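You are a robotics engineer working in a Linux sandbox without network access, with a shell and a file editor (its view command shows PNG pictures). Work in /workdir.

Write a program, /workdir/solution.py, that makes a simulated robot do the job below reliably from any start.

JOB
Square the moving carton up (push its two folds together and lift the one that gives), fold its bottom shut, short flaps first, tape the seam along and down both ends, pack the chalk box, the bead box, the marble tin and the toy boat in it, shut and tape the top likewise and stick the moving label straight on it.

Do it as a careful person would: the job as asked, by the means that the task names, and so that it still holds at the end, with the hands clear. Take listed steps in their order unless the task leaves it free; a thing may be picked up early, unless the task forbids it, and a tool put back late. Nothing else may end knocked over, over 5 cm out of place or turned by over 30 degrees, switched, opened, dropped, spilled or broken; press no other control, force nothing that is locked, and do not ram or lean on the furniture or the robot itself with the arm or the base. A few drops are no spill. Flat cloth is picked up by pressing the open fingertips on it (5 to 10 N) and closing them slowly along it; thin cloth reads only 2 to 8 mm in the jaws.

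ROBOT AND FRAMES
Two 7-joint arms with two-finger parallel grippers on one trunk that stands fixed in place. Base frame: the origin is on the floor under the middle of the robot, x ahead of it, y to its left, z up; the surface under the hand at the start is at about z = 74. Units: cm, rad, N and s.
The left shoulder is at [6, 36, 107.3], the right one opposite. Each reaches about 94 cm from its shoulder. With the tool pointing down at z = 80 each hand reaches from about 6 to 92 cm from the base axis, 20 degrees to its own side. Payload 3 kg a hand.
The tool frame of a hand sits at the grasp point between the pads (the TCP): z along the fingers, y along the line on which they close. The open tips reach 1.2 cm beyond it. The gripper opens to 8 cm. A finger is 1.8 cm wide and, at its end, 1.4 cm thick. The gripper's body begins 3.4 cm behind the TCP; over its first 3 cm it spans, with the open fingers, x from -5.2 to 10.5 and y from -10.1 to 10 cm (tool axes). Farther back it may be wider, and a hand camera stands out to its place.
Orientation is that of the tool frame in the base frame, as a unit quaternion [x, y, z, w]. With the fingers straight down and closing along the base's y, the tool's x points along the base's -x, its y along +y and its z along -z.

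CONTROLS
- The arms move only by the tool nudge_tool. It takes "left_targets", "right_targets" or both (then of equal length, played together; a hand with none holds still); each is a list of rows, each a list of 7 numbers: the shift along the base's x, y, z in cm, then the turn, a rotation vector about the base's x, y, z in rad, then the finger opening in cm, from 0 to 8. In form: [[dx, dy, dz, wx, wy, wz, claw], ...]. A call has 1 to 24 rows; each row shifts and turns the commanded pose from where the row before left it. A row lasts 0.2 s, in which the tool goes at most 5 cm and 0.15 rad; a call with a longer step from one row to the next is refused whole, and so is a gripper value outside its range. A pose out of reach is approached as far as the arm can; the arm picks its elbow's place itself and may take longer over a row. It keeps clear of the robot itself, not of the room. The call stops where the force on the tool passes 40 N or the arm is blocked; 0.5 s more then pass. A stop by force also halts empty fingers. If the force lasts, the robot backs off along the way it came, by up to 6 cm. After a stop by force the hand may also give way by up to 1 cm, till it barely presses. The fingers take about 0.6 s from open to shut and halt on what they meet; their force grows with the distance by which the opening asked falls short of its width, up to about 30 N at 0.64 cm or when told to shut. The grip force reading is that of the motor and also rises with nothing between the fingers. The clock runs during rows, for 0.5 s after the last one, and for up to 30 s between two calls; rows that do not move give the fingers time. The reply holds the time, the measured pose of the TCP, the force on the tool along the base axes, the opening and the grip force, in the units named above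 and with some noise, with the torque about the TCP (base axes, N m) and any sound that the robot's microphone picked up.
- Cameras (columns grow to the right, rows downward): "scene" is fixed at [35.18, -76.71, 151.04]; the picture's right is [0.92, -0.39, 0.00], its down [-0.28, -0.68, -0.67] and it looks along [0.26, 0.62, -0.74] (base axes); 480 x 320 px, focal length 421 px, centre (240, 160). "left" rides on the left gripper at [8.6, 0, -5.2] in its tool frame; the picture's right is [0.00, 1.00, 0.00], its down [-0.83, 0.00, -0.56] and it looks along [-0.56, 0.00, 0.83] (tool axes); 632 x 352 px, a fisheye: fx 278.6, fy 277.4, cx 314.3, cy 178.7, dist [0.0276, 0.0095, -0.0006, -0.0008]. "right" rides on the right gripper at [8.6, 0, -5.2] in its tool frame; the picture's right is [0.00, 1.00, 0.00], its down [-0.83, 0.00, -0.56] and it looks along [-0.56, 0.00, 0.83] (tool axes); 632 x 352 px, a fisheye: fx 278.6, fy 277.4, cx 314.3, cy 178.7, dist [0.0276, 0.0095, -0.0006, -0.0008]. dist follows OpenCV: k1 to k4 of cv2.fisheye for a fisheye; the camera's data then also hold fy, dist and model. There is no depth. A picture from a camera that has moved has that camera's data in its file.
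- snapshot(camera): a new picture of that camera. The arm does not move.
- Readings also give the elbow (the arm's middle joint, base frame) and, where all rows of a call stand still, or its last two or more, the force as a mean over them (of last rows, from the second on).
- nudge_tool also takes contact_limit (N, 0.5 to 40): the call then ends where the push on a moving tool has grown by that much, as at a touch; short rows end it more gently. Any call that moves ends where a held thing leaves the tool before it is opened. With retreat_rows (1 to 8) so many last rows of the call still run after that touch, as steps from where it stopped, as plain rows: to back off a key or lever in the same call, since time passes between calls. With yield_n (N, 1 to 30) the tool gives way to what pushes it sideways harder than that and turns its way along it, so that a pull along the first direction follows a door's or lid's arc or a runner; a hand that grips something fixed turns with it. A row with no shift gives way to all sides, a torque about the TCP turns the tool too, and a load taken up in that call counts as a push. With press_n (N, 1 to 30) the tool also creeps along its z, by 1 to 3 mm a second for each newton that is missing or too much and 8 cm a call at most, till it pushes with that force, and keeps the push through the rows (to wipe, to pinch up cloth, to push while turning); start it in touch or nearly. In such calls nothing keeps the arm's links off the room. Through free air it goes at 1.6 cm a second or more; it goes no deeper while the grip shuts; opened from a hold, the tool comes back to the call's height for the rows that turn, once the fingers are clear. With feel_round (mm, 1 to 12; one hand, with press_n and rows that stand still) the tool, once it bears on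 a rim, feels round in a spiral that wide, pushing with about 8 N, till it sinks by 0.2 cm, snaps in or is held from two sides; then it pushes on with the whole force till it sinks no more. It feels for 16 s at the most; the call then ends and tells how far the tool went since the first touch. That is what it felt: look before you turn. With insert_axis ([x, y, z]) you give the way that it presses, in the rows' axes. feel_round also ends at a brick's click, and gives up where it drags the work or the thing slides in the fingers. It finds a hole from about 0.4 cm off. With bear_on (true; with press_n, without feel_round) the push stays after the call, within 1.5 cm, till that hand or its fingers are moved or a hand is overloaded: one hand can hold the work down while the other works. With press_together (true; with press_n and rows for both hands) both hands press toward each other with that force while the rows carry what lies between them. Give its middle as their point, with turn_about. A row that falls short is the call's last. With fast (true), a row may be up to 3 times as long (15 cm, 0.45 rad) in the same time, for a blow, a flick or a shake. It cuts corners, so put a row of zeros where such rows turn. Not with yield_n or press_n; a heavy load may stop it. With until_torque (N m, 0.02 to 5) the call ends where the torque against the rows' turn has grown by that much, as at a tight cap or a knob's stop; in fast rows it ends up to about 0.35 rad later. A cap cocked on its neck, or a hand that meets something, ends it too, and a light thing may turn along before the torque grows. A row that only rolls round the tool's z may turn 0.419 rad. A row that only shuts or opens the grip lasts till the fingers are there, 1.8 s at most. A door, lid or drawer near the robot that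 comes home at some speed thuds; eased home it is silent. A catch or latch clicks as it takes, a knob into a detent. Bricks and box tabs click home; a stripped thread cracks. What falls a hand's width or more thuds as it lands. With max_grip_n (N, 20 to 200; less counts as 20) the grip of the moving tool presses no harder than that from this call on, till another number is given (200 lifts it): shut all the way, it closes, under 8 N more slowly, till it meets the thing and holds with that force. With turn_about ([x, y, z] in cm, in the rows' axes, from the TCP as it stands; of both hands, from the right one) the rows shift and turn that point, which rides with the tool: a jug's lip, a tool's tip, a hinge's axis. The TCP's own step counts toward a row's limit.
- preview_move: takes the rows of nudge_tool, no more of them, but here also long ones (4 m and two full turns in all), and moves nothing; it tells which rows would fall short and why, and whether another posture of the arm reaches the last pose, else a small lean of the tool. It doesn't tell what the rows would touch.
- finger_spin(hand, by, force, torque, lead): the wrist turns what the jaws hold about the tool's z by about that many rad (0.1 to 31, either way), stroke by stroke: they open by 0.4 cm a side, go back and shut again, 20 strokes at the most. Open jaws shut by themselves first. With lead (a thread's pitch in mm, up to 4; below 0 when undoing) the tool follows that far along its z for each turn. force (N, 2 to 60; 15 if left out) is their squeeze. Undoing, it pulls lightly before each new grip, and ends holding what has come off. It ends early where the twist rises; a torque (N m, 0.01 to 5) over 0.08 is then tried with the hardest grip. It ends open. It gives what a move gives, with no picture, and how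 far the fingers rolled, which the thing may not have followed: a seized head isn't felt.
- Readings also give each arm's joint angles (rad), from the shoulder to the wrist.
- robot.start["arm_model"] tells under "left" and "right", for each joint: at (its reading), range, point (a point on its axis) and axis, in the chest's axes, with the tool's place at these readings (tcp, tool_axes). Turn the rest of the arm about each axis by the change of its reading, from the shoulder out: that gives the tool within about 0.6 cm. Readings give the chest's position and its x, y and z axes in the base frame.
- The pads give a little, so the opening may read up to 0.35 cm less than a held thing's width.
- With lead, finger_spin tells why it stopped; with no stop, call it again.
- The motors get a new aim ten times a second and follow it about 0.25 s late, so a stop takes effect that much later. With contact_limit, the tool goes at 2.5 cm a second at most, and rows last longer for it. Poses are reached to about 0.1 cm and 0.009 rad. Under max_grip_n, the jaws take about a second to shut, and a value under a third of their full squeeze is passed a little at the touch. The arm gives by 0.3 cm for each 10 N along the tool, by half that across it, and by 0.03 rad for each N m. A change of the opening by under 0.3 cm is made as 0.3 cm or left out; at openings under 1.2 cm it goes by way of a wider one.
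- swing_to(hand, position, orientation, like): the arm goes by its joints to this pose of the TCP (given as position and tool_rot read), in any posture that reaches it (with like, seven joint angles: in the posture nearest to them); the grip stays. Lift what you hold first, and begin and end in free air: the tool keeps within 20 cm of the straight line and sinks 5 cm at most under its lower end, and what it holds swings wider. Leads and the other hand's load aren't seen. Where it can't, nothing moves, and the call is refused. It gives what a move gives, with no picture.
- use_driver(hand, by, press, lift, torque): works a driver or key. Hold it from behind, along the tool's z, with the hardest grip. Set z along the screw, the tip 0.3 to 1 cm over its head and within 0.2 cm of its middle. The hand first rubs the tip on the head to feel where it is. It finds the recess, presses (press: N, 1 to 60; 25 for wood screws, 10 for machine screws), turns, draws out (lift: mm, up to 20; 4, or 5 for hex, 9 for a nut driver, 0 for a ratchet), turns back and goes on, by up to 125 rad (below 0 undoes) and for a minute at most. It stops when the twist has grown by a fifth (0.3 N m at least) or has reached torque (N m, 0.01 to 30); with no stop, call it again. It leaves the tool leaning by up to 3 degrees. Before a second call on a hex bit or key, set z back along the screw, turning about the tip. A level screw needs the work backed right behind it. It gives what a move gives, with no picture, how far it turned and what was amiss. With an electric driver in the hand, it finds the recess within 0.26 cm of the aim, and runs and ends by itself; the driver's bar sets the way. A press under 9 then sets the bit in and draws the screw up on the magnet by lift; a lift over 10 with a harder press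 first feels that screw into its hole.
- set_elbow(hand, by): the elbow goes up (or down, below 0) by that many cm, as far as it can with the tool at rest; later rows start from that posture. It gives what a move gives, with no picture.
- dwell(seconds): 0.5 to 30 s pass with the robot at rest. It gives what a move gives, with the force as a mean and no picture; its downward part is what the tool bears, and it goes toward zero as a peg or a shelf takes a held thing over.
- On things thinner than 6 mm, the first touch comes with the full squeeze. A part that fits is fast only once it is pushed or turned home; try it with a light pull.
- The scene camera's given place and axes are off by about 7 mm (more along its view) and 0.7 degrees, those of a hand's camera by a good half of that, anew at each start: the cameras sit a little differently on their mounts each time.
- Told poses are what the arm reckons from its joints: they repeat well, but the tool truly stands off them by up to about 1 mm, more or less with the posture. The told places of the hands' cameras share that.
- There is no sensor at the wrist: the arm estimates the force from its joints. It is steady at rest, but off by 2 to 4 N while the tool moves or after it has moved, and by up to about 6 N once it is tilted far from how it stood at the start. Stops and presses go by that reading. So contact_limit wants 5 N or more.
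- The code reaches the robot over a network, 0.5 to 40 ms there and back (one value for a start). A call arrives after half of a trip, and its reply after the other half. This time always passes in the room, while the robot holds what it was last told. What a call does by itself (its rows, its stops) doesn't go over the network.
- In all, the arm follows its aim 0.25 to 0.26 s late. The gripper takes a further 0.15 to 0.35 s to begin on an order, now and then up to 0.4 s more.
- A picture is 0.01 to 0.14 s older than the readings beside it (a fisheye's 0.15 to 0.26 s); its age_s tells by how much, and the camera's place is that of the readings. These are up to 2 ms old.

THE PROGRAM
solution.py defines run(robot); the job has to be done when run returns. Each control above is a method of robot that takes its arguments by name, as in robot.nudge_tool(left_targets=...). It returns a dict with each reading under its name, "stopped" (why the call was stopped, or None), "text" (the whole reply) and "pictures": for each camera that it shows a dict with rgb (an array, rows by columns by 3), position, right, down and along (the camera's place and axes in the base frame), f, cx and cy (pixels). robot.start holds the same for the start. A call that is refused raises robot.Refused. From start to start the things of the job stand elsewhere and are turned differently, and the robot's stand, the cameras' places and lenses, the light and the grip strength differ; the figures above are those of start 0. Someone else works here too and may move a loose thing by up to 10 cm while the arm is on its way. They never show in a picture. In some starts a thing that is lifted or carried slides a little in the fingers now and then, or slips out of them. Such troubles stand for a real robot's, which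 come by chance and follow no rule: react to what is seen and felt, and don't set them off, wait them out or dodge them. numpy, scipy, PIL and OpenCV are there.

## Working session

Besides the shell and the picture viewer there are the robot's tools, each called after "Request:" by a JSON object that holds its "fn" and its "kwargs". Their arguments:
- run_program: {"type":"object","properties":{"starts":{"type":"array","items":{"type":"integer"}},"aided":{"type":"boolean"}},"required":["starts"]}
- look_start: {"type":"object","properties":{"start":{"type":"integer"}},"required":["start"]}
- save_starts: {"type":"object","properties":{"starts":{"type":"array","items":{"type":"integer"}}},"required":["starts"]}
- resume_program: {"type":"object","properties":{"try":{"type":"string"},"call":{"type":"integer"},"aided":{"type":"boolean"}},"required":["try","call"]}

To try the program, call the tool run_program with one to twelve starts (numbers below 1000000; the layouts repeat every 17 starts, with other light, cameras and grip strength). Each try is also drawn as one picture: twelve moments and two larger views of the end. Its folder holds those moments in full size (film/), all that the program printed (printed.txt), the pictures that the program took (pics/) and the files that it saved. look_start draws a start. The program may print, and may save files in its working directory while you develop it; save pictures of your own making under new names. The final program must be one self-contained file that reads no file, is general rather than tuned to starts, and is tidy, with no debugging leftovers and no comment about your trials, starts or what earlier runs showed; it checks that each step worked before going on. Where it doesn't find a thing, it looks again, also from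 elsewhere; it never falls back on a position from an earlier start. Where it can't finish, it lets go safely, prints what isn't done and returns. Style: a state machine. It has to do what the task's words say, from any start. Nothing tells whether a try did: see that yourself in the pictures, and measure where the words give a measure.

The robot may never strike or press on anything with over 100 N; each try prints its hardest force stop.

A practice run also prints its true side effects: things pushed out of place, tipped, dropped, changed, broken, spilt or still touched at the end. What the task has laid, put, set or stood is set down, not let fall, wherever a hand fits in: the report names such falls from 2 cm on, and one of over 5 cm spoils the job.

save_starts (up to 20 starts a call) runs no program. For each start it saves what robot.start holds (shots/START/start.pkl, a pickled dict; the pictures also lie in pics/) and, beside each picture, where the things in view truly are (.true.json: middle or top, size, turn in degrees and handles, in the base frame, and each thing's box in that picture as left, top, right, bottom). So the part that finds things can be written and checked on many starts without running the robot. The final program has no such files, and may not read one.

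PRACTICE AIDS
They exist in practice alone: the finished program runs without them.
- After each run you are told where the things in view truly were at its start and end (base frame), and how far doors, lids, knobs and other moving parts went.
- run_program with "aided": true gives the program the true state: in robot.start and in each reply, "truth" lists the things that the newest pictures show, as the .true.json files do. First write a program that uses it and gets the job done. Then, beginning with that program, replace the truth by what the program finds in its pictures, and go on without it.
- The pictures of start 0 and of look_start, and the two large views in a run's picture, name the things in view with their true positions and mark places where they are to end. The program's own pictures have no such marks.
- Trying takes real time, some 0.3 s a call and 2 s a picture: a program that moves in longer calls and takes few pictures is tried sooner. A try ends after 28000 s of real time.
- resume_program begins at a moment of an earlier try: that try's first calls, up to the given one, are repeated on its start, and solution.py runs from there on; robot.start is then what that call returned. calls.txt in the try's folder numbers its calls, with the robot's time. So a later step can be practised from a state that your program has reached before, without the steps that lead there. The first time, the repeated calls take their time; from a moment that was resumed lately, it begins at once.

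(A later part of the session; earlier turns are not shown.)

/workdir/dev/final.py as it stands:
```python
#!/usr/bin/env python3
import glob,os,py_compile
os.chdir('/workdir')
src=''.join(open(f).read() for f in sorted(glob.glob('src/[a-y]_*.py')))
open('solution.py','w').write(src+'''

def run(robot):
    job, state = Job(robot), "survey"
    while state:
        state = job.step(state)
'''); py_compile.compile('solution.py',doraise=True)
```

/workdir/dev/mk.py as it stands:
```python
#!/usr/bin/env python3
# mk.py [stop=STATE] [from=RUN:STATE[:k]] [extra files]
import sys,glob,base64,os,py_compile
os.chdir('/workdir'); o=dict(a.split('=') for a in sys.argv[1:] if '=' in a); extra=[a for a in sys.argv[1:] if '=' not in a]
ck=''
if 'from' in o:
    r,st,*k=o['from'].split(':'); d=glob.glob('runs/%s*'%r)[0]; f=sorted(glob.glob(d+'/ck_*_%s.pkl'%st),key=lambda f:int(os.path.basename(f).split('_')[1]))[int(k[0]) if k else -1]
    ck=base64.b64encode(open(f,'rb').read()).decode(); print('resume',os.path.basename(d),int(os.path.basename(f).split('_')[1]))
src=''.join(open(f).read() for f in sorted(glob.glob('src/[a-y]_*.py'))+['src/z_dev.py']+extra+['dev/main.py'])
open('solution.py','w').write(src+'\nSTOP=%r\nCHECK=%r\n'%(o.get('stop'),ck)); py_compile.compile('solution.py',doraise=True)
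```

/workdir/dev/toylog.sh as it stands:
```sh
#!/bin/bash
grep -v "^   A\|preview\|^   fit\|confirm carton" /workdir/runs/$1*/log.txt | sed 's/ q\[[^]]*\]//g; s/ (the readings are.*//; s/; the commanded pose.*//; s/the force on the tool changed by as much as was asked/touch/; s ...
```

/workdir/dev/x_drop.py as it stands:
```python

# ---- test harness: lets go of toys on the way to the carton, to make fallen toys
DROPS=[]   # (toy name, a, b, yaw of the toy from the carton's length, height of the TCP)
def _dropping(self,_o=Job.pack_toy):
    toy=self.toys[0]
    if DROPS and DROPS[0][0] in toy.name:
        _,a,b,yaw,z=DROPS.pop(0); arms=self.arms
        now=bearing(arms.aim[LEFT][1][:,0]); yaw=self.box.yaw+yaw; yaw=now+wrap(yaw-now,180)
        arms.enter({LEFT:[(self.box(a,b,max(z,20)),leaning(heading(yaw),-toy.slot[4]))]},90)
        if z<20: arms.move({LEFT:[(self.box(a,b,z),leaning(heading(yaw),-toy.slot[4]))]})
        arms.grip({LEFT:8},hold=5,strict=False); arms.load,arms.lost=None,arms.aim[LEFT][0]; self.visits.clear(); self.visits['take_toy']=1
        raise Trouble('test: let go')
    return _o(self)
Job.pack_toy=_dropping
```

```bash
cd /workdir; grep -n "def choose_grip" -B60 -A60 src/*.py | cut -d- -f3- | cut -c1-140; dev/toylog.sh 103 | sed -n 80,200p | head -30
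```

```text
# The gun's frame has its origin where the handle is held, x toward the roller and z along the roll's axis.
HUB = disc(8.4, 2.67, 3.7, (2.3, 2.6))
GUN = np.concatenate([block((-10.3, 2.6), (-1, 1), (-1.8, 1.2)), HUB])
GUN_HEIGHT, ROLLER = 2.9, vec(19.05, -3.3, 0)
GUN_GRIP = np.zeros(3), turn(Y, -27) @ np.diag([1.0, -1, -1])
GUN_POINTS = np.array([ROLLER, (8.4, 8.2, 0), (-10.3, 0, 0)]) @ GUN_GRIP[1]


# A toy that is not round fits between the open jaws when they are turned from it by up to its play. It is held with the
# TCP at a height over its foot; its slot is where the TCP goes in the carton: a, b, z, and the hand's roll and lean,
# which keep its body and camera off the rim.
Toy = namedtuple("Toy", "name colour size play slabs grip slot")
HULL = np.concatenate([block((-4.2, 3.2), (-2, 2), (0, 1.7)), [[(0.4, 0, 0), (2.8, -2, 0), (2.8, 2, 0), 1.7 * UP]]])
TOYS = (
    Toy("chalk box", "blue", (9.2, 5.4), 28, block((-4.6, 4.6), (-2.7, 2.7), (0, 2.6)), 2.4, (0, -0.8, 2.95, 0, 22)),
    Toy("bead box", "purple", (7.8, 5), 32, block((-3.9, 3.9), (-2.5, 2.5), (0, 3.4)), 3.3, (6.2, 0.8, 4.9, 23, 11)),
    Toy("marble tin", "red", (5.4, 5.4), 0, disc(0, 0, 2.7, (0, 3.5)), 3.4, (-6.1, 0.8, 5.2, -21, 11)),
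    Toy("toy boat", "teal", (8.6, 4), 40, HULL, 1.8, (0, -0.3, 4.85, 0, 16)))
ON_FLAP = (10.4, 11.8)                  # heights at which a spread flap may bear a toy


# ---------------------------------------------------------------- room for the hand

# The blocks of a hand in its own axes, each by two opposite corners: body, camera, wrist and open fingers.
HAND_BLOCKS = np.array([[(-3.2, -7, -10), (3.2, 7, -3.4)], [(-2.3, -10.2, -10), (2.3, 10.2, -3.4)],
                        [(-5.2, -3.5, -7.5), (9.9, 3.5, -4.3)], [(0, -3.5, -9), (11.5, 3.5, -6.9)],
                        [(-4.4, -4.4, -28), (4.4, 4.4, -10)], [(-0.9, -5.1, -3.4), (0.9, 5.1, 1.2)]])

# A way to take a toy: how far the hand is turned from the toy's heading, whether that leaves the jaws askew, how far it
# leans toward its camera and slants across that, how far from the toy's middle it grips, and from how far back it
# slides up to there. It slides at a height over the grip that clears the board or, with the jaws askew, the toy.
Grip = namedtuple("Grip", "yaw askew lean slant shift back")
SLIDE = {False: 1.2, True: 2.6}


def dots(slabs, spacing=1.5):
    """Points all over some slabs."""
    shares = ([steps(0, 1, spacing / np.linalg.norm(edge)) for edge in slab[1:]] for slab in slabs)
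    return np.concatenate([slab[0] + np.array(list(product(*some))) @ slab[1:] for slab, some in zip(slabs, shares)])


def clearance(pose, points):
    """How far a hand stays off some points; below 0 it meets them."""
    own = ((points - pose[0]) @ pose[1])[:, None]
    return np.maximum(HAND_BLOCKS[:, 0] - own, own - HAND_BLOCKS[:, 1]).max(2).min()


def underside(pose):
    """How high a hand is over the table, but for its fingers."""
    return pose[0][2] + (HAND_BLOCKS[:-1] * pose[1][2]).min(1).sum(1).min() - TABLE


def gripping(toy, place, floor, grip, height=0.0, slid=0.0):
    """The left hand's pose at a height over its grip, when it has slid a share of its way up to the toy."""
    way = place.moved(a=grip.shift, yaw=grip.yaw)
    point = way(grip.back * (1 - slid), 0, floor + max(toy.grip, 1.8 + 5 * abs(sin(grip.slant))) + height)
    return point, turn(way.a, grip.slant) @ leaning(way.a, grip.lean), 8 if grip.askew else min(8, toy.size[1] + 2)


src/d_view.py:389:def choose_grip(toy, place, floor, box_values, onward):
    """The plainest grip that keeps off the carton, and from which the arm can go on to some poses.

    For a toy that lies far off, the fingers slant outward, which adds to the reach. A flap is in the way of a hand
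    that comes from above, but gives to one that slides in under it.
    """
    away = (place() - SHOULDER * MIRROR[LEFT]) * (1, 1, 0)
    outward = np.clip(np.linalg.norm(away) - 73, 0, 12) * unit(away)
    slabs, pose_at, costs = standing_carton(False, *box_values), partial(gripping, toy, place, floor), {}
    walls, flaps = dots(slabs[::3]), dots(slabs[1::3])
    offers = [(0, 0), (0, -1.5), (0, 1.5), *((share * toy.play, 0) for share in (-0.5, 0.5, -1, 1))]
    for (askew, shift), yaw, lean, slant, back in product(offers if toy.play else offers[:1],
                                                          range(0, 360, 180 if toy.play else 15), range(0, 41, 10),
                                                          (0, -10, 10), (0, 7, 14)):
        way = place.moved(yaw=yaw + askew)
        grip = Grip(yaw + askew, bool(askew), lean - toy.slot[4], slant or outward @ way.b, shift, back)
        costs[grip] = (lean + abs(slant) + 40 * grip.askew + abs(askew) + 8 * abs(shift) + 3 * back
                       + abs(wrap(way.yaw - 45)) / 33)

    @cache
    def room(grip):
        """How far the hand stays off the walls and, where it slides, off the flaps, and the arm's ease there."""
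        down = [pose_at(grip, SLIDE[grip.askew] + height) for height in (0, 3, 6, 9)]
        near = [pose_at(grip, 0, 1), *(pose_at(grip, SLIDE[grip.askew], slid) for slid in (0.25, 0.5, 0.75, 1))]
        if underside(near[0]) < 1.5 or any(clearance(pose, flaps) < -0.3 for pose in down):
            return -np.inf
        return (min(clearance(pose, walls) for pose in near + down), min(clearance(pose, flaps) for pose in near),
                min(ease(postures(LEFT, pose, 60)).max(initial=-1) for pose in (down[-1], near[0])))

    def merit(grip):
        poses = [pose_at(grip, 12), pose_at(grip, 0, 1), pose_at(grip, 19), *onward]
        return min(0.4, best_ease(LEFT, poses)) - costs[grip] / 30

    for least in ((0.3, -0.3, 0.2), (0.3, -1.5, 0.2), (-0.1, -2.2, 0.1), (-0.1, -9, 0.1), (-0.6, -9, 0)):
        found = list(islice((grip for grip in sorted(costs, key=costs.get) if np.greater(room(grip), least).all()), 8))
        if found:
            return max(found, key=merit)
    raise Trouble("the hand does not fit in where the %s lies" % toy.name)

# ---- dev only
import pickle, json, time, traceback
np.set_printoptions(precision=1, suppress=True, linewidth=220)
_log=open('log.txt','w')
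def log(*a): _log.write(' '.join(str(x) for x in a)+'\n'); _log.flush()
TRUTH={}; NCALL=[0]; QUIET=[False]
def _f(v): return '['+' '.join('%.1f'%x for x in v)+']'
_call=Arms.call
def _logged(self,name,**kw):
    try: rep=_call(self,name,**kw)
    except Exception as e: log('REFUSED',name,e); raise
    NCALL[0]+=1
    if name=='snapshot':
        for t in rep.get('truth') or []: TRUTH[t['name']]=dict(t,n=NCALL[0])
        return rep
    if name=='preview_move':
        if 'short' in rep['text']: log('#%d preview'%NCALL[0],rep['text'][:220])
        return rep
    hs=[h for h in HANDS if h+'_targets' in kw or kw.get('hand')==h]
    ex=[l for l in rep['text'].split('\n') if not l.startswith(('t:','left_','right_','chest','left joints','right joints','stops so far'))]
    if not QUIET[0] or ex and not ex[0].startswith('heard'):
        log('#%d %.0fs%s'%(NCALL[0],rep['t'],' sw' if name=='swing_to' else ''),*['%s%s F%s o%.1f q%s'%(h[0].upper(),_f(self.pose(h)[0]),_f(
    return rep
Arms.call=_logged
import sys
def _pic(self,cam,_o=Arms.picture):
    pic=_o(self,cam); tr=self.readings.get('truth'); name='%03d_%s_%s'%(NCALL[0],STATE[0],cam[0])
    pickle.dump({'pic':pic,'truth':tr,'state':{k:v for k,v in self.readings.items() if k.startswith(('left','right','t'))and k!='truth'}},op
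Arms.picture=_pic; STATE=['']
def tell(*keys):
    for n,t in TRUTH.items():
        if any(k in n for k in keys) and t['n']>=NCALL[0]-1: log('   T',n,{k:v for k,v in t.items() if k in('centre','top','yaw','tilt','now
def angles():
    c=TRUTH.get('moving carton'); i=TRUTH.get('moving carton inside'); new=lambda t:t and t['n']>=NCALL[0]-1
    log('   A',' '.join('%s=%.0f'%(''.join(w[0] for w in n.split()[2:]),t['now']) for n,t in sorted(TRUTH.items()) if 'now' in t and new(t) 
def _settle(fits,*a,_o=settle,**k):
    r=_o(fits,*a,**k); log('   fit',*['%s %.2f'%(_f(f.values),f.agreement) for f in fits]); return r
settle=_settle
def _wrapeyes(name):
    o=getattr(Eyes,name)
    def w(self,*a,**k):
        try: return o(self,*a,**k)
        finally: angles()
    setattr(Eyes,name,w)
for _n in ('calibrate','lying','box','confirm'): _wrapeyes(_n)
def _gih(self,_o=Eyes.gun_in_hand,**k):
    r=_o(self,**k); t=TRUTH.get('red tape gun')
    if t and t['n']>=NCALL[0]-1:
        g=compose(self.arms.pose(RIGHT),r); log('   gun err centre',_f(g[0]+g[1]@vec(5,1.67,0)-t['centre']),'handle',_f(g[0]+g[1]@vec(-4.4,0
    return r
Eyes.gun_in_hand=_gih
def _gun(self,*a,_o=Eyes.gun):
    r=_o(self,*a); log('   gun centre',_f(r(5,1.67)),'%.1f'%r.yaw); tell('gun'); return r
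Eyes.gun=_gun
src/z_dev.py:55:def choose_grip(*a,_o=choose_grip):
    t=time.process_time(); g=_o(*a); log('   grip',_f(g),'%.1fs'%(time.process_time()-t)); return g
def _toy(self,toy,*a,_o=Eyes.toy):
    r=_o(self,toy,*a); log('   toy',_f(r[0].values),r[1]); tell(toy.name); return r
Eyes.toy=_toy
def _pack(self,_o=Job.pack_toy):
    try: return _o(self)
    finally: tell('chalk','bead','tin','boat'); angles()
Job.pack_toy=_pack
def _look(self,*a,_o=Eyes.look):
    r=_o(self,*a)
    if 'label' in STATE[0]: tell('moving label')
    return r
Eyes.look=_look

def print(*a,_p=print): _p(*a); log('!!',*a)

def _conf(self,what,*a,_o=Eyes.confirm):
    log('   confirm',what,_f(a[3]))
    try: return _o(self,what,*a)
    finally:
        if 'carton' not in what: tell(what)
Eyes.confirm=_conf

def _conft(self,toy,*a,_o=Eyes.confirm_toy):
    try: return _o(self,toy,*a)
    finally: tell(toy.name)
Eyes.confirm_toy=_conft
#373 482s L[65.4 23.9 115.1] F[-1.0 -1.6 -0.3] o8.0 
#375 483s L[55.3 21.8 120.1] F[-1.7 -0.2 -2.1] o8.0 
#378 484s L[55.3 21.9 120.1] F[-2.2 -0.5 -2.4] o8.0
#379 486s sw L[45.1 1.9 106.0] F[1.0 -1.1 0.7] o8.0 
#380 487s L[45.0 1.9 106.0] F[0.8 -1.4 0.5] o8.0 
#383 488s
#384 489s L[45.0 1.9 106.0] F[0.5 -1.6 0.0] o8.0
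#388 490s L[41.0 5.0 110.0] F[0.8 -1.9 1.0] o8.0 
#390 492s L[49.0 -1.1 115.1] F[-0.1 -1.2 1.8] o8.0 
#392 493s L[39.0 -3.0 120.0] F[-0.4 -2.7 -0.3] o8.0 
!! In take_toy: the bead box is not in view
#394 495s L[38.9 -5.3 124.5] F[0.5 -0.5 1.1] o8.0 
== check_toy 394 495s
#396 497s L[56.5 -13.9 94.9] F[0.4 -2.3 -1.0] o8.0 
== take_toy 397 497s
#400 500s L[61.3 26.9 106.1] F[-1.8 -2.6 -1.0] o8.0
#404 501s L[57.4 29.8 110.0] F[-1.1 -2.0 -0.9] o8.0 
#406 503s L[65.4 23.9 115.1] F[-2.2 -1.5 0.3] o8.0 
#408 504s L[55.4 21.9 120.0] F[-0.6 -0.9 1.9] o8.0 
#411 505s L[55.4 21.9 120.1] F[-1.0 -1.7 1.8] o8.0
#412 508s sw L[45.0 1.9 106.0] F[-0.5 -1.5 -0.3] o8.0 
#413 508s L[45.0 1.9 106.1] F[-0.2 -0.8 -0.5] o8.0 
#416 509s
#417 510s L[45.0 1.9 106.1] F[-0.3 -0.8 -0.4] o8.0
#421 511s L[40.9 4.9 110.0] F[-0.1 0.1 -1.3] o8.0 
#423 513s L[48.9 -1.2 115.1] F[-3.3 -1.3 -2.8] o8.0 
#425 515s L[39.1 -3.0 120.1] F[-1.3 -1.6 -0.2] o8.0 
!! In take_toy: the bead box is not in view
#427 518s L[39.0 -5.3 124.6] F[-0.2 -1.4 0.3] o8.0 
== check_toy 427 518s
```

```bash
cd /workdir; cat > tmp/x.py <<'E'
DROPS[:]=[('chalk',21.4,-1,88,20),('boat',7.9,-16.8,19,20)]
E
python3 dev/mk.py from=082_start340:take_toy:0 dev/x_drop.py tmp/x.py
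```

```text
resume 082_start340 284
```

Request:
{"fn": "resume_program", "kwargs": {"try": "082_start340", "call": 284, "aided": true}}

```text
start 340: the program ran to its end; ended at 657 s after 253 calls; force stops 0; side effects: toy boat was dropped, not set down; toy boat was let fall 18 cm into its place; picture: runs/104_start340/film.png
truly, at the start (base frame, cm): moving carton middle [61.4, -2.2, 74.2], turned -95.0 degrees; chalk box middle [51.8, 17.0, 76.4], turned -4.0 degrees; moving carton inside top [56.9, -1.8, 81.8], turned -95.0 degrees; bead box middle [72.9, 25.5, 76.8], turned -4.0 degrees; marble tin middle [62.6, 25.2, 76.8], turned -91.0 degrees; toy boat middle [67.3, 16.5, 77.0], turned -5.0 degrees; moving label middle [68.9, -52.4, 82.6], turned -91.0 degrees; moving carton back wall middle [60.0, -17.2, 75.1], turned to 178.0 degrees (shut 90.0, open 0.0); moving carton right wall middle [59.6, -20.7, 74.4], turned to 2.0 degrees (shut 90.0, open 0.0); moving carton back top flap middle [68.8, -18.0, 75.1], turned to 0.0 degrees (shut 90.0, open 0.0); red tape gun middle [62.2, -35.9, 78.0], turned -1.0 degrees; moving carton back bottom flap middle [51.1, -16.3, 75.1], turned to 0.0 degrees (shut 90.0, open 0.0); moving carton right bottom flap middle [51.2, -19.9, 74.4], turned to -0.0 degrees (shut 90.0, open 0.0); moving carton front top flap middle [70.2, -3.1, 74.2], turned to 0.0 degrees (shut 90.0, open 0.0); small yellow play board middle [61.4, 26.6, 74.5], turned -91.0 degrees; moving carton left wall middle [61.7, 1.3, 74.8], turned to 2.0 degrees (shut 90.0, open 0.0)
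truly, at the end (base frame, cm): moving carton middle [69.5, -9.9, 79.2], turned -82.0 degrees; chalk box middle [63.2, -10.7, 75.7], turned -173.0 degrees; moving carton inside top [61.9, -11.0, 74.8], turned -82.0 degrees; bead box middle [60.0, -4.1, 76.4], turned 11.0 degrees; marble tin middle [62.1, -18.6, 76.5], turned -131.0 degrees; toy boat middle [80.7, -2.1, 76.0], turned -4.0 degrees; moving label middle [68.9, -52.4, 82.6], turned -91.0 degrees; moving carton back top flap middle [51.0, -13.1, 86.0], turned to -64.0 degrees (shut 90.0, open 0.0); moving carton front top flap middle [72.9, -9.5, 86.0], turned to -63.3 degrees (shut 90.0, open 0.0); moving carton left top flap middle [59.9, 3.1, 85.7], turned to -62.6 degrees (shut 90.0, open 0.0); moving carton right top flap middle [64.1, -25.6, 85.8], turned to -61.3 degrees (shut 90.0, open 0.0); moving carton back wall middle [54.4, -12.6, 79.3], turned to 92.3 degrees (shut 90.0, open 0.0); moving carton left wall middle [60.4, -0.2, 79.3], turned to 87.7 degrees (shut 90.0, open 0.0); moving carton right wall middle [63.5, -22.4, 79.3], turned to 87.7 degrees (shut 90.0, open 0.0); red tape gun middle [62.1, -35.9, 78.0], turned -1.0 degrees; moving carton back bottom flap middle [58.2, -12.1, 74.2], turned to 89.8 degrees (shut 90.0, open 0.0)
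truly, parts that move: moving carton back wall turns from 90 (shut) to 0 (open) degrees: 178 at the start, 92.3 to 178 on the way, 92.3 at the end; moving carton right wall turns from 90 (shut) to 0 (open) degrees: 2 at the start, 2 to 87.7 on the way, 87.7 at the end; moving carton back top flap turns from 90 (shut) to 0 (open) degrees: 0 at the start, -64.2 to 0 on the way, -64 at the end; moving carton back bottom flap turns from 90 (shut) to 0 (open) degrees: 0 at the start, 0 to 89.8 on the way, 89.8 at the end; moving carton right bottom flap turns from 90 (shut) to 0 (open) degrees: -0 at the start, -0 to 89.7 on the way, 89.7 at the end; moving carton front top flap turns from 90 (shut) to 0 (open) degrees: 0 at the start, -63.3 to 0 on the way, -63.3 at the end; moving carton left wall turns from 90 (shut) to 0 (open) degrees: 2 at the start, 2 to 87.7 on the way, 87.7 at the end; moving carton left top flap turns from 90 (shut) to 0 (open) degrees: -63.2 at the start, -65 to -62.4 on the way, -62.6 at the end
In pack_toy: test: let go
In pack_toy: test: let go
In take_toy: the toy boat is not in view
In take_toy: the toy boat is not in view
In take_toy: the toy boat is not in view
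In take_toy: the hand does not fit in where the toy boat lies
In take_toy: a place is out of the left arm's reach
Not done: packing the toy boat, shutting and taping the top, sticking the label on
```

```bash
cd /workdir; dev/toylog.sh 104 | awk '/take_toy/{n++} 1' | tail -120 | cut -c1-140
```

```text
#379 500s L[62.8 27.3 78.6] F[0.2 -1.1 1.4] o5.3 
#380 502s L[62.7 27.4 97.5] F[-1.8 -0.9 -1.5] o5.3 
== pack_toy 380 502s
#382 505s L[61.9 -17.4 96.2] F[-1.2 -1.7 -1.3] o5.3 
#385 507s L[62.0 -17.6 87.3] F[1.0 -0.1 -2.0] o5.3 
#387 510s L[61.9 -17.6 81.2] F[-0.6 0.3 -1.6] o5.3 
#388 513s L[62.0 -17.6 79.3] F[-1.3 -1.7 -1.5] o5.3 
#389 515s L[62.0 -17.6 79.2] F[-1.9 0.1 -3.1] o6.1 
#390 517s L[62.0 -17.6 96.2] F[1.3 -2.2 -0.6] o6.1 
== check_toy 390 517s
#392 518s L[61.9 -11.4 95.1] F[-1.4 -0.5 0.7] o8.0 
== take_toy 393 518s
#396 522s L[61.3 26.9 106.0] F[-1.8 -3.1 -0.2] o8.0
   toy [66.2 18.2 -3.3] 1.1
   T toy boat {'centre': [67.3, 18.4, 77.0], 'yaw': -6.0, 'tilt': 0}
   grip [0.0 0.0 -16.0 0.0 0.0 0.0] 0.3s
#399 525s L[66.2 18.1 88.8] F[-0.6 -1.7 -1.3] o6.0 
   toy [66.5 18.5 -7.7] 1.1
   T toy boat {'centre': [67.3, 18.4, 77.0], 'yaw': -6.0, 'tilt': 0}
   grip [0.0 0.0 -16.0 0.0 0.0 0.0] 0.3s
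#402 526s L[66.5 18.5 88.9] F[-0.5 -2.5 -0.8] o6.0 
#403 528s L[66.5 18.5 81.3] F[-0.8 -1.6 -0.3] o6.0 
#404 530s L[66.5 18.5 78.1] F[-0.3 -2.3 0.2] o6.0 
#405 532s L[66.5 18.5 76.9] F[-1.1 -0.6 -0.6] o6.0 
   T toy boat {'centre': [67.3, 18.4, 77.0], 'yaw': -6.0, 'tilt': 0}
#407 534s L[66.5 18.5 76.9] F[-1.2 -1.0 -0.5] o3.9 
#408 536s L[66.5 18.6 95.9] F[-0.8 -3.0 -2.5] o3.9 
== pack_toy 408 536s
#410 539s L[77.5 -1.2 93.8] F[0.6 -1.3 -1.1] o3.9 
#411 541s L[77.5 -1.2 93.9] F[0.6 -1.2 0.0] o7.9 heard: thud
!! In pack_toy: test: let go
#412 543s L[76.9 0.1 104.6] F[-0.9 -1.9 -0.9] o7.9 
== check_toy 412 543s
#414 545s L[62.0 -11.4 95.0] F[-0.4 -2.8 0.8] o7.9 
== take_toy 415 545s
#417 546s L[61.9 -5.2 96.2] F[-1.1 -1.7 -0.9] o7.9
#418 549s sw L[61.4 26.8 106.0] F[-1.2 0.6 -0.6] o7.9 
#419 550s L[61.3 26.8 106.1] F[-2.0 0.2 -0.9] o7.9 
#422 551s
#423 552s L[61.3 26.9 106.1] F[-1.5 0.4 -1.3] o7.9
#427 553s L[57.2 29.9 110.0] F[-1.3 -1.0 -0.4] o7.9 
#429 555s L[65.3 23.8 115.1] F[-1.1 -2.6 1.4] o7.9 
   toy [79.2 4.4 189.8] 10.4
   T toy boat {'centre': [80.7, -2.1, 76.0], 'yaw': -4.0, 'tilt': 90}
   grip [180.0 0.0 -16.0 -3.7 0.0 0.0] 0.3s
#432 558s L[79.1 4.3 98.5] F[-1.4 -3.2 0.1] o6.0 
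#434 560s L[75.2 7.3 102.6] F[-1.2 -3.0 -1.3] o6.0 
#436 563s L[82.2 2.0 107.0] F[0.7 -0.8 -0.4] o6.0 left hand out of reach, approached as far as the arm can: row 3 (row 3: the arm 
#438 564s L[73.3 -0.6 112.5] F[-1.2 -1.1 -1.0] o6.0 
!! In take_toy: the toy boat is not in view
#440 566s L[71.8 -0.5 117.3] F[-1.8 -2.2 -2.0] o6.0 
== check_toy 440 566s
#442 568s L[62.0 -11.1 95.0] F[-1.0 -2.4 -0.7] o8.0 
== take_toy 443 568s
#446 571s L[61.3 26.9 106.0] F[-2.3 -0.7 0.6] o8.0
#450 572s L[57.4 29.9 110.0] F[-0.8 -3.1 -0.1] o8.0 
#452 574s L[65.4 23.9 115.1] F[-1.4 -0.6 -0.1] o8.0 
#454 575s L[55.3 21.9 120.0] F[-3.3 -1.3 -0.2] o8.0 
   toy [75.2 1.3 -47.6] 10.4
   T toy boat {'centre': [80.7, -2.1, 76.0], 'yaw': -4.0, 'tilt': 90}
   grip [0.0 0.0 -16.0 1.6 0.0 7.0] 2.7s
#456 581s sw L[71.3 11.4 111.5] F[1.2 -0.6 0.6] o8.0 
#457 583s sw L[80.0 -3.8 98.4] F[1.5 -3.8 0.0] o8.0 
#458 584s L[80.0 -3.9 98.4] F[0.9 -3.5 -0.4] o6.0 
#460 585s L[80.0 -3.9 98.4] F[1.0 -3.5 -0.4] o6.0 
#462 587s L[76.0 -1.0 102.3] F[-1.0 -2.3 -1.1] o6.0 
#464 589s L[80.2 -4.2 104.9] F[0.4 -2.0 -2.2] o6.0 left hand out of reach, approached as far as the arm can: row 2 (row 2: the arm
#466 590s L[74.0 -8.8 112.2] F[1.4 -0.5 -1.3] o6.0 
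!! In take_toy: the toy boat is not in view
#468 593s L[73.0 -7.9 117.2] F[-0.8 -1.0 0.3] o6.0 
== check_toy 468 593s
#470 595s L[62.0 -11.0 95.0] F[-0.7 -3.0 -1.8] o8.0 
== take_toy 471 595s
#473 597s L[61.9 -4.9 96.2] F[-0.7 -1.9 -1.9] o8.0
#474 599s sw L[63.3 7.0 100.4] F[-0.6 -1.5 -0.6] o8.0 
#475 601s sw L[61.3 26.9 105.9] F[0.0 -2.3 -1.1] o8.0 
#476 601s L[61.3 26.8 106.0] F[0.5 -1.6 -1.4] o8.0 
#479 602s
#480 603s L[61.3 26.8 106.0] F[0.3 -1.6 -1.2] o8.0
#484 605s L[57.4 29.7 110.1] F[-2.1 -4.5 0.0] o8.0 
#486 606s L[65.3 23.8 115.1] F[-0.6 -1.2 0.0] o8.0 
#488 608s L[55.4 21.7 120.0] F[-1.4 -1.7 -0.6] o8.0 
   toy [75.1 1.0 -51.6] 10.4
   T toy boat {'centre': [80.7, -2.1, 76.0], 'yaw': -4.0, 'tilt': 90}
   grip [180.0 0.0 -6.0 -1.9 0.0 7.0] 3.6s
#490 614s sw L[70.8 6.5 98.3] F[-2.5 -1.2 -1.3] o8.0 
#491 616s L[70.6 6.4 98.4] F[-1.9 -1.3 -0.1] o6.0 
#493 616s L[70.6 6.4 98.4] F[-1.7 -1.2 -0.2] o6.0 
#495 618s L[66.7 9.4 102.3] F[0.9 -0.4 -0.1] o6.0 
#497 620s L[74.5 3.5 107.3] F[0.8 -1.7 0.6] o6.0 
#499 622s L[64.5 1.5 112.3] F[0.4 -1.3 -0.5] o6.0 
!! In take_toy: the toy boat is not in view
#501 624s L[64.7 1.0 117.2] F[-0.5 -1.5 -1.6] o6.0 
== check_toy 501 624s
#503 627s L[61.7 -11.1 94.9] F[-1.4 -2.6 -1.0] o8.0 
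== take_toy 504 627s
#507 630s L[61.2 26.9 105.9] F[-1.0 -1.5 -0.8] o8.0
#511 632s L[57.3 29.9 109.8] F[-2.1 -1.4 0.9] o8.0 
#513 634s L[65.2 23.9 114.8] F[-1.0 -1.8 -0.5] o8.0 
   toy [80.2 -3.5 -5.1] 0.0
   T toy boat {'centre': [80.7, -2.1, 76.0], 'yaw': -4.0, 'tilt': 90}
!! In take_toy: the hand does not fit in where the toy boat lies
#515 638s L[65.2 21.6 119.4] F[-1.1 -0.6 1.5] o8.0 
== check_toy 515 638s
#517 641s L[61.9 -11.1 94.9] F[-1.3 -0.4 -1.4] o8.0 
== take_toy 518 641s
#521 643s L[61.3 26.9 106.0] F[-2.5 -0.9 -0.9] o8.0
#525 645s L[57.4 29.9 109.9] F[-1.7 -2.1 0.1] o8.0 
#527 647s L[65.4 23.9 115.0] F[-1.8 -2.5 2.4] o8.0 
#529 649s L[55.5 21.9 119.9] F[-1.1 -3.0 -0.5] o8.0 
!! In take_toy: a place is out of the left arm's reach
#532 651s L[55.4 19.7 124.4] F[-0.2 -1.8 0.3] o8.0 
== check_toy 532 651s
#533 654s sw L[61.8 -11.2 94.9] F[-1.9 -1.4 -0.6] o8.0 
#534 655s L[61.8 -11.0 95.0] F[-1.0 -1.5 -0.9] o8.0 
#535 655s L[61.9 -11.0 95.0] F[-0.8 -1.4 -0.7] o8.0 
== take_toy 536 655s
== give_up 536 655s
#537 657s L[60.0 -11.2 104.8] F[0.0 -3.7 -2.0] o8.0
!! Not done: packing the toy boat, shutting and taping the top, sticking the label on
```

View /workdir/runs/104_start340/film.png

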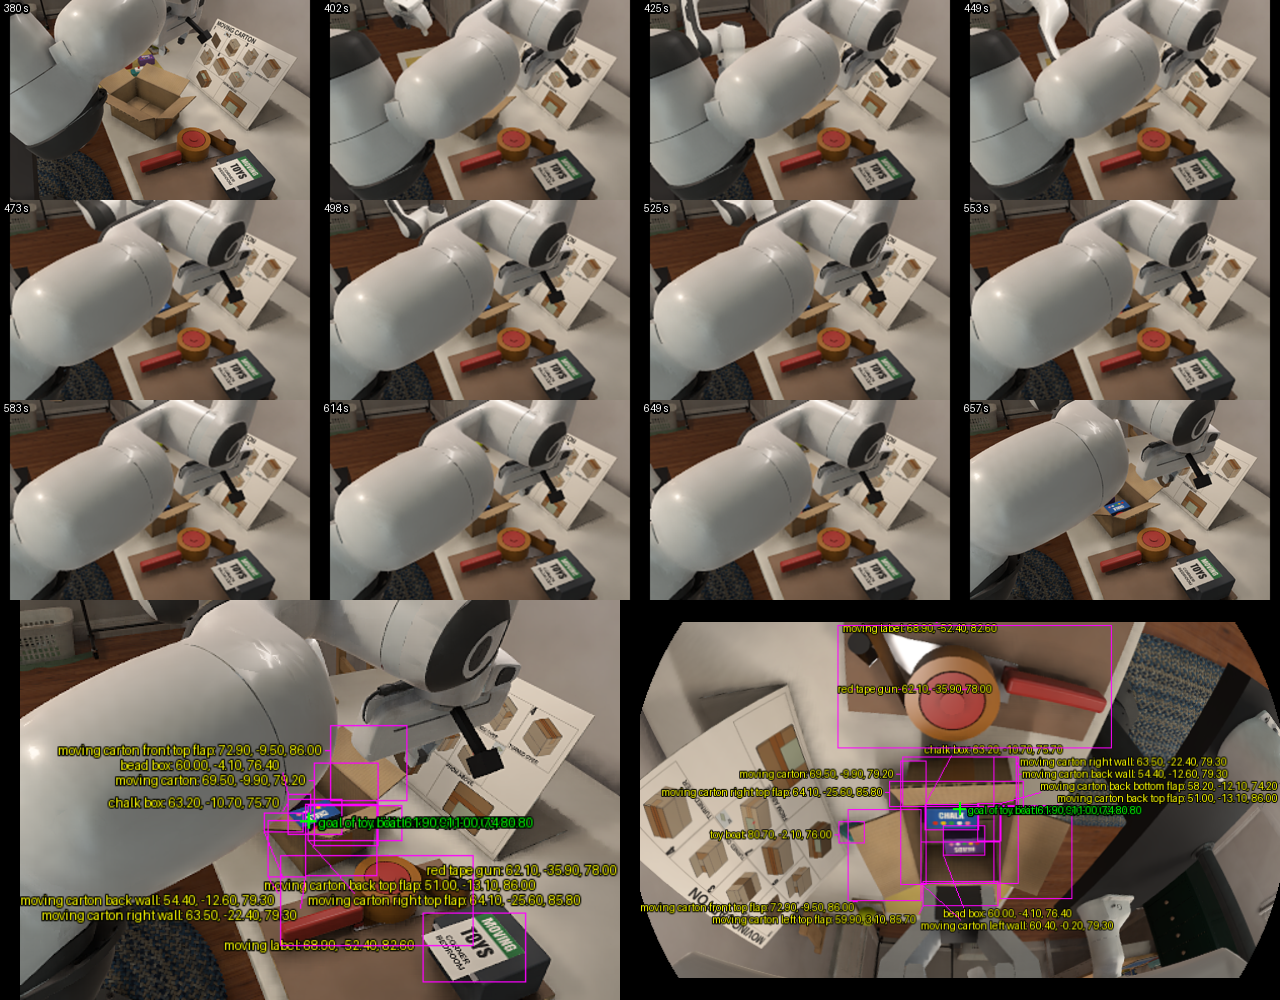

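```bash
cd /workdir; python3 dev/mk.py from=101_start1079:check_toy; cat dev/mk.py | head -50
```

```text
resume 101_start1079 391
#!/usr/bin/env python3
# mk.py [stop=STATE] [from=RUN:STATE[:k]] [extra files]
import sys,glob,base64,os,py_compile
os.chdir('/workdir'); o=dict(a.split('=') for a in sys.argv[1:] if '=' in a); extra=[a for a in sys.argv[1:] if '=' not in a]
ck=''
if 'from' in o:
    r,st,*k=o['from'].split(':'); d=glob.glob('runs/%s*'%r)[0]; f=sorted(glob.glob(d+'/ck_*_%s.pkl'%st),key=lambda f:int(os.path.basename(f).split('_')[1]))[int(k[0]) if k else -1]
    ck=base64.b64encode(open(f,'rb').read()).decode(); print('resume',os.path.basename(d),int(os.path.basename(f).split('_')[1]))
src=''.join(open(f).read() for f in sorted(glob.glob('src/[a-y]_*.py'))+['src/z_dev.py']+extra+['dev/main.py'])
open('solution.py','w').write(src+'\nSTOP=%r\nCHECK=%r\n'%(o.get('stop'),ck)); py_compile.compile('solution.py',doraise=True)
```

Request:
{"fn": "resume_program", "kwargs": {"try": "101_start1079", "call": 391, "aided": true}}

```text
start 1079: the program ran to its end; ended at 796 s after 233 calls; force stops 0; side effects: none; picture: runs/105_start1079/film.png
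truly, at the start (base frame, cm): moving carton middle [71.0, -7.5, 74.2], turned -90.0 degrees; chalk box middle [83.8, 19.6, 76.4], turned 84.0 degrees; moving carton inside top [66.5, -7.5, 81.8], turned -90.0 degrees; bead box middle [76.2, 41.0, 76.8], turned 84.0 degrees; marble tin middle [76.1, 30.8, 76.8], turned -3.0 degrees; toy boat middle [84.9, 35.1, 77.0], turned 83.0 degrees; moving label middle [79.0, -59.8, 82.6], turned -90.0 degrees; moving carton back bottom flap middle [62.1, -22.5, 75.1], turned to 0.0 degrees (shut 90.0, open 0.0); moving carton back wall middle [71.0, -22.5, 75.1], turned to 178.0 degrees (shut 90.0, open 0.0); moving carton front bottom flap middle [62.1, -7.5, 74.2], turned to 0.0 degrees (shut 90.0, open 0.0); moving carton left bottom flap middle [62.5, -4.0, 74.8], turned to 0.0 degrees (shut 90.0, open 0.0); moving carton left wall middle [71.0, -4.0, 74.8], turned to 2.0 degrees (shut 90.0, open 0.0); moving carton back top flap middle [79.9, -22.5, 75.1], turned to 0.0 degrees (shut 90.0, open 0.0); moving carton front top flap middle [79.9, -7.5, 74.2], turned to 0.0 degrees (shut 90.0, open 0.0); moving carton left top flap middle [79.5, -4.0, 74.8], turned to 0.0 degrees (shut 90.0, open 0.0); red tape gun middle [71.9, -43.5, 78.0], turned 0.0 degrees
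truly, at the end (base frame, cm): moving carton middle [68.5, -5.2, 79.2], turned -62.0 degrees; moving label middle [59.1, -10.9, 84.5], turned 28.0 degrees; moving carton left top flap middle [58.6, -2.5, 83.9], turned to 89.7 degrees (shut 90.0, open 0.0); moving carton right top flap middle [65.2, -15.6, 83.9], turned to 89.7 degrees (shut 90.0, open 0.0); moving carton front top flap middle [65.1, -7.0, 84.3], turned to 90.1 degrees (shut 90.0, open 0.0); moving carton back top flap middle [58.6, -11.1, 84.3], turned to 90.0 degrees (shut 90.0, open 0.0); moving carton left wall middle [56.7, 0.8, 79.2], turned to 87.4 degrees (shut 90.0, open 0.0); moving carton right wall middle [67.1, -19.0, 79.2], turned to 87.4 degrees (shut 90.0, open 0.0); moving carton back wall middle [55.2, -12.9, 79.2], turned to 92.6 degrees (shut 90.0, open 0.0); red tape gun middle [71.4, -43.0, 78.0], turned 0.0 degrees
truly, parts that move: moving carton back bottom flap turns from 90 (shut) to 0 (open) degrees: 0 at the start, -26.3 to 90.3 on the way, 90 at the end; moving carton back wall turns from 90 (shut) to 0 (open) degrees: 178 at the start, 76.9 to 178 on the way, 92.6 at the end; moving carton front bottom flap turns from 90 (shut) to 0 (open) degrees: 0 at the start, -29 to 90.3 on the way, 90 at the end; moving carton left bottom flap turns from 90 (shut) to 0 (open) degrees: 0 at the start, -0.8 to 96.4 on the way, 89.7 at the end; moving carton left wall turns from 90 (shut) to 0 (open) degrees: 2 at the start, 2 to 103.1 on the way, 87.4 at the end; moving carton back top flap turns from 90 (shut) to 0 (open) degrees: 0 at the start, -126.2 to 90.2 on the way, 90 at the end; moving carton front top flap turns from 90 (shut) to 0 (open) degrees: 0 at the start, -123.1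 to 90.2 on the way, 90.1 at the end; moving carton left top flap turns from 90 (shut) to 0 (open) degrees: 0 at the start, -122.8 to 92.4 on the way, 89.7 at the end
```

```bash
cd /workdir; dev/toylog.sh 105 | head -75 | cut -c1-130; grep "^==" runs/105*/log.txt | tr '\n' ';'; python3 dev/final.py; python3 dev/names.py solution.py; awk 'length>120' solution.py; wc -l solution.py
```

```text
== check_toy 391 485s
#393 486s L[61.7 -9.0 95.1] F[1.3 -1.2 -1.3] o8.0 
== take_toy 394 486s
#397 490s L[74.7 27.3 106.0] F[0.5 -1.0 -1.4] o8.0
   toy [70.3 6.4 -42.4] 0.0
   T toy boat {'centre': [71.3, 6.0, 75.9], 'yaw': -43.0, 'tilt': 0}
   grip [40.0 1.0 4.0 -10.0 0.0 7.0] 1.1s
#402 495s L[77.3 6.0 88.7] F[0.4 -0.5 0.1] o8.0 
   toy [70.4 6.7 -41.3] 0.0
   T toy boat {'centre': [71.3, 6.0, 75.9], 'yaw': -43.0, 'tilt': 0}
   grip [40.0 1.0 4.0 0.0 0.0 7.0] 1.1s
#405 498s L[77.4 6.6 87.8] F[0.2 -0.9 0.0] o8.0 
#406 499s L[77.3 6.6 80.3] F[-0.4 -0.5 -0.3] o8.0 
#407 504s L[70.3 6.8 77.0] F[-0.5 0.6 -0.3] o8.0 
#408 506s L[70.3 6.8 75.8] F[1.2 -0.6 -1.4] o8.0 
   T toy boat {'centre': [71.3, 6.0, 75.9], 'yaw': -43.0, 'tilt': 0}
#410 508s L[70.3 6.8 75.8] F[0.7 -0.7 -1.4] o4.0 
#411 510s L[77.4 6.6 94.7] F[1.4 -0.5 -1.8] o4.0 
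== pack_toy 411 510s
#413 512s L[62.0 -8.2 95.9] F[1.1 -1.2 -1.1] o4.0 
#416 514s L[57.2 -10.5 86.9] F[0.2 -0.2 -0.9] o4.0 
#418 517s L[57.3 -10.6 80.9] F[1.8 -0.6 -1.2] o4.0 
#419 520s L[57.2 -10.6 79.9] F[1.6 -1.3 0.3] o4.0 stopped in row 10 (left hand): touch
#420 521s L[57.2 -10.5 79.9] F[1.6 -1.2 -0.5] o4.7 
#421 524s L[57.2 -10.4 95.8] F[1.7 -0.9 -2.3] o4.7 
== check_toy 421 524s
#423 526s L[57.0 -10.7 94.9] F[1.2 -0.9 -1.8] o8.0 
== check_open 424 526s
#426 526s L[57.0 -5.1 96.0] F[1.5 -1.7 -0.8] o8.0
#427 529s sw L[49.0 6.3 109.2] F[0.7 0.2 -0.5] o8.0 
#428 530s L[49.2 6.2 109.3] F[-0.2 -0.6 -0.6] o8.0 
#431 532s
#432 532s L[49.2 -1.8 107.7] F[1.0 0.6 0.3] o8.0
== fold_short 434 532s
#437 535s L[43.9 4.9 93.6] F[0.8 -0.1 -0.8] o0.0
#438 536s L[43.9 5.0 89.6] F[0.3 -1.6 -1.2] o0.0
#441 542s L[53.3 -6.0 85.2] F[3.0 -1.5 4.0] o0.0
#442 544s L[53.1 -5.8 87.7] F[-0.6 -0.5 0.0] o0.0
#443 545s L[49.9 -2.1 97.7] F[1.4 -0.3 -0.9] o0.0
== check_open 443 545s
#446 547s L[49.7 -1.9 107.8] F[0.6 -0.5 -1.3] o8.0
== put_back 448 547s
#451 552s L[47.3 0.5 98.5] F[2.0 -0.9 0.4] o8.0
#452 554s L[46.9 0.9 85.6] F[1.1 -0.8 0.3] o8.0
#455 556s L[48.5 -0.8 82.6] F[1.1 -0.1 0.9] o8.0
#456 558s L[49.1 -1.4 82.6] F[-3.4 9.0 1.4] o8.0
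#457 559s L[49.1 -1.4 82.6] F[-5.7 12.1 1.8] o8.0
#458 560s L[49.2 -1.5 85.5] F[-6.4 10.2 -2.3] o8.0
== set_down 458 560s
#459 562s L[49.1 -1.5 85.5] F[-5.7 8.5 -1.4] o8.0 left hand out of reach, approached as far as the arm can: row 1
#460 564s L[55.6 2.2 85.4] F[-4.4 10.2 -1.2] o8.0
#461 565s L[55.6 2.3 83.2] F[-6.2 9.3 -0.8] o8.0
#462 567s L[55.3 2.8 82.6] F[1.0 0.0 -0.4] o8.0
#463 569s L[52.6 7.7 102.4] F[0.5 0.1 0.9] o8.0
== check_open 463 569s
#464 570s L[52.6 8.8 102.7] F[1.0 -0.4 0.6] o8.0
#465 573s sw L[56.0 9.6 109.4] F[1.1 -1.1 -0.8] o8.0 
#466 574s L[56.0 9.6 109.2] F[0.6 -1.2 -0.8] o8.0 
#468 576s sw
#469 579s sw
#470 580s
#472 581s L[55.9 1.5 107.7] F[1.0 -0.9 -0.3] o8.0
== fold_long 474 581s
#477 584s L[73.5 4.2 95.8] F[1.7 -1.3 -1.2] o0.0
#478 585s L[73.5 4.2 91.9] F[1.1 -1.2 0.4] o0.0
#481 587s L[73.5 4.2 88.9] F[0.3 -0.9 -0.3] o0.0
#482 591s L[61.9 -1.9 88.1] F[-1.0 2.3 3.2] o0.0 
#483 594s
#484 595s L[61.5 -2.1 86.2] F[-2.6 -1.8 5.2] o0.0 
#485 600s
#486 602s L[61.5 7.0 98.9] F[-0.6 0.5 -0.7] o0.0 
== hold_shut 486 602s
#488 606s L[59.5 -1.8 99.2] F[0.8 0.1 0.4] o8.0 
#489 607s L[59.4 -1.8 93.6] F[0.4 -0.6 0.4] o8.0 
#490 609s L[58.2 -2.4 87.2] F[4.1 1.0 3.8] o8.0 
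== check_toy 391 485s;== take_toy 394 486s;== pack_toy 411 510s;== check_toy 421 524s;== check_open 424 526s;== fold_short 434 532s;== check_open 443 545s;== put_back 448 547s;== set_down 458 560s;== check_open 463 569s;== fold_long 474 581s;== hold_shut 486 602s;== take_gun 495 615s;== aim_gun 510 632s;== tape 515 640s;== return_gun 552 702s;== check_seam 562 717s;== take_label 567 720s;== stick_label 582 743s;== press_label 601 770s;== check_label 618 793s;undefined set()
no attr set()
unused {'run', 'row'}
1920 solution.py
```

View /workdir/runs/105_start1079/film.png

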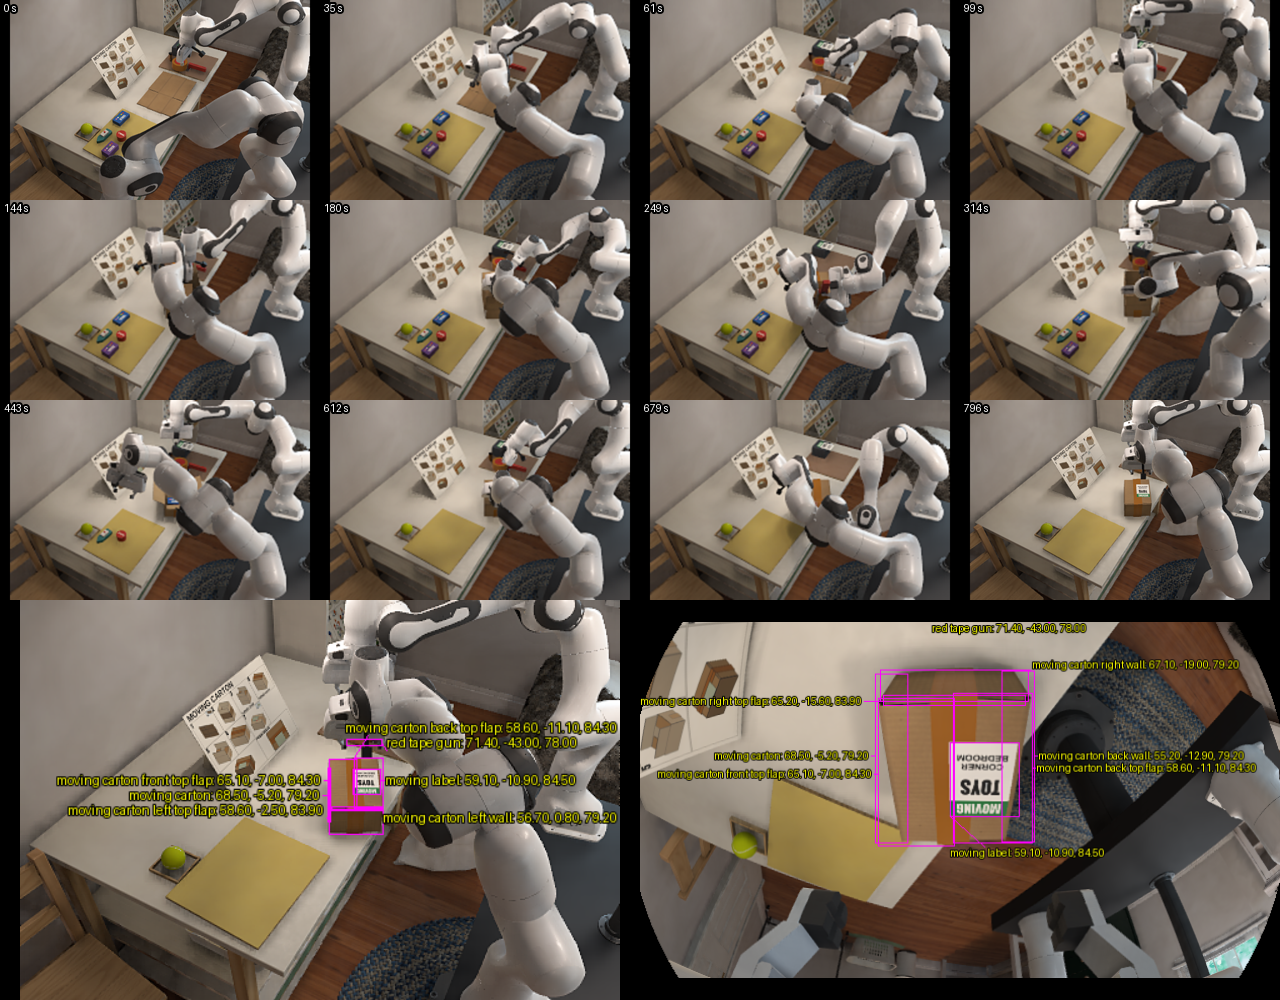

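```bash
cd /workdir; grep -n "\brow\b" solution.py | head; tail -12 solution.py; cp solution.py tmp/solution_106.py; rm -rf tmp/src_106; cp -r src tmp/src_106
```

```text
709:            for row, yaw in zip(score, yaws if len(index) else ()):
712:                row += (step * view.sample(view.free, pixels)).sum(1)
                arms.enter({LEFT: [raised(self.toy_place, 19 * UP), self.toy_place]})
                arms.move({LEFT: [self.toy_place]}, step=0.5, strict=False, contact_limit=8)
                arms.load = None
        self.draw_back(HANDS)
        print("Not done: " + ", ".join(self.todo))
        return None


def run(robot):
    job, state = Job(robot), "survey"
    while state:
        state = job.step(state)
```

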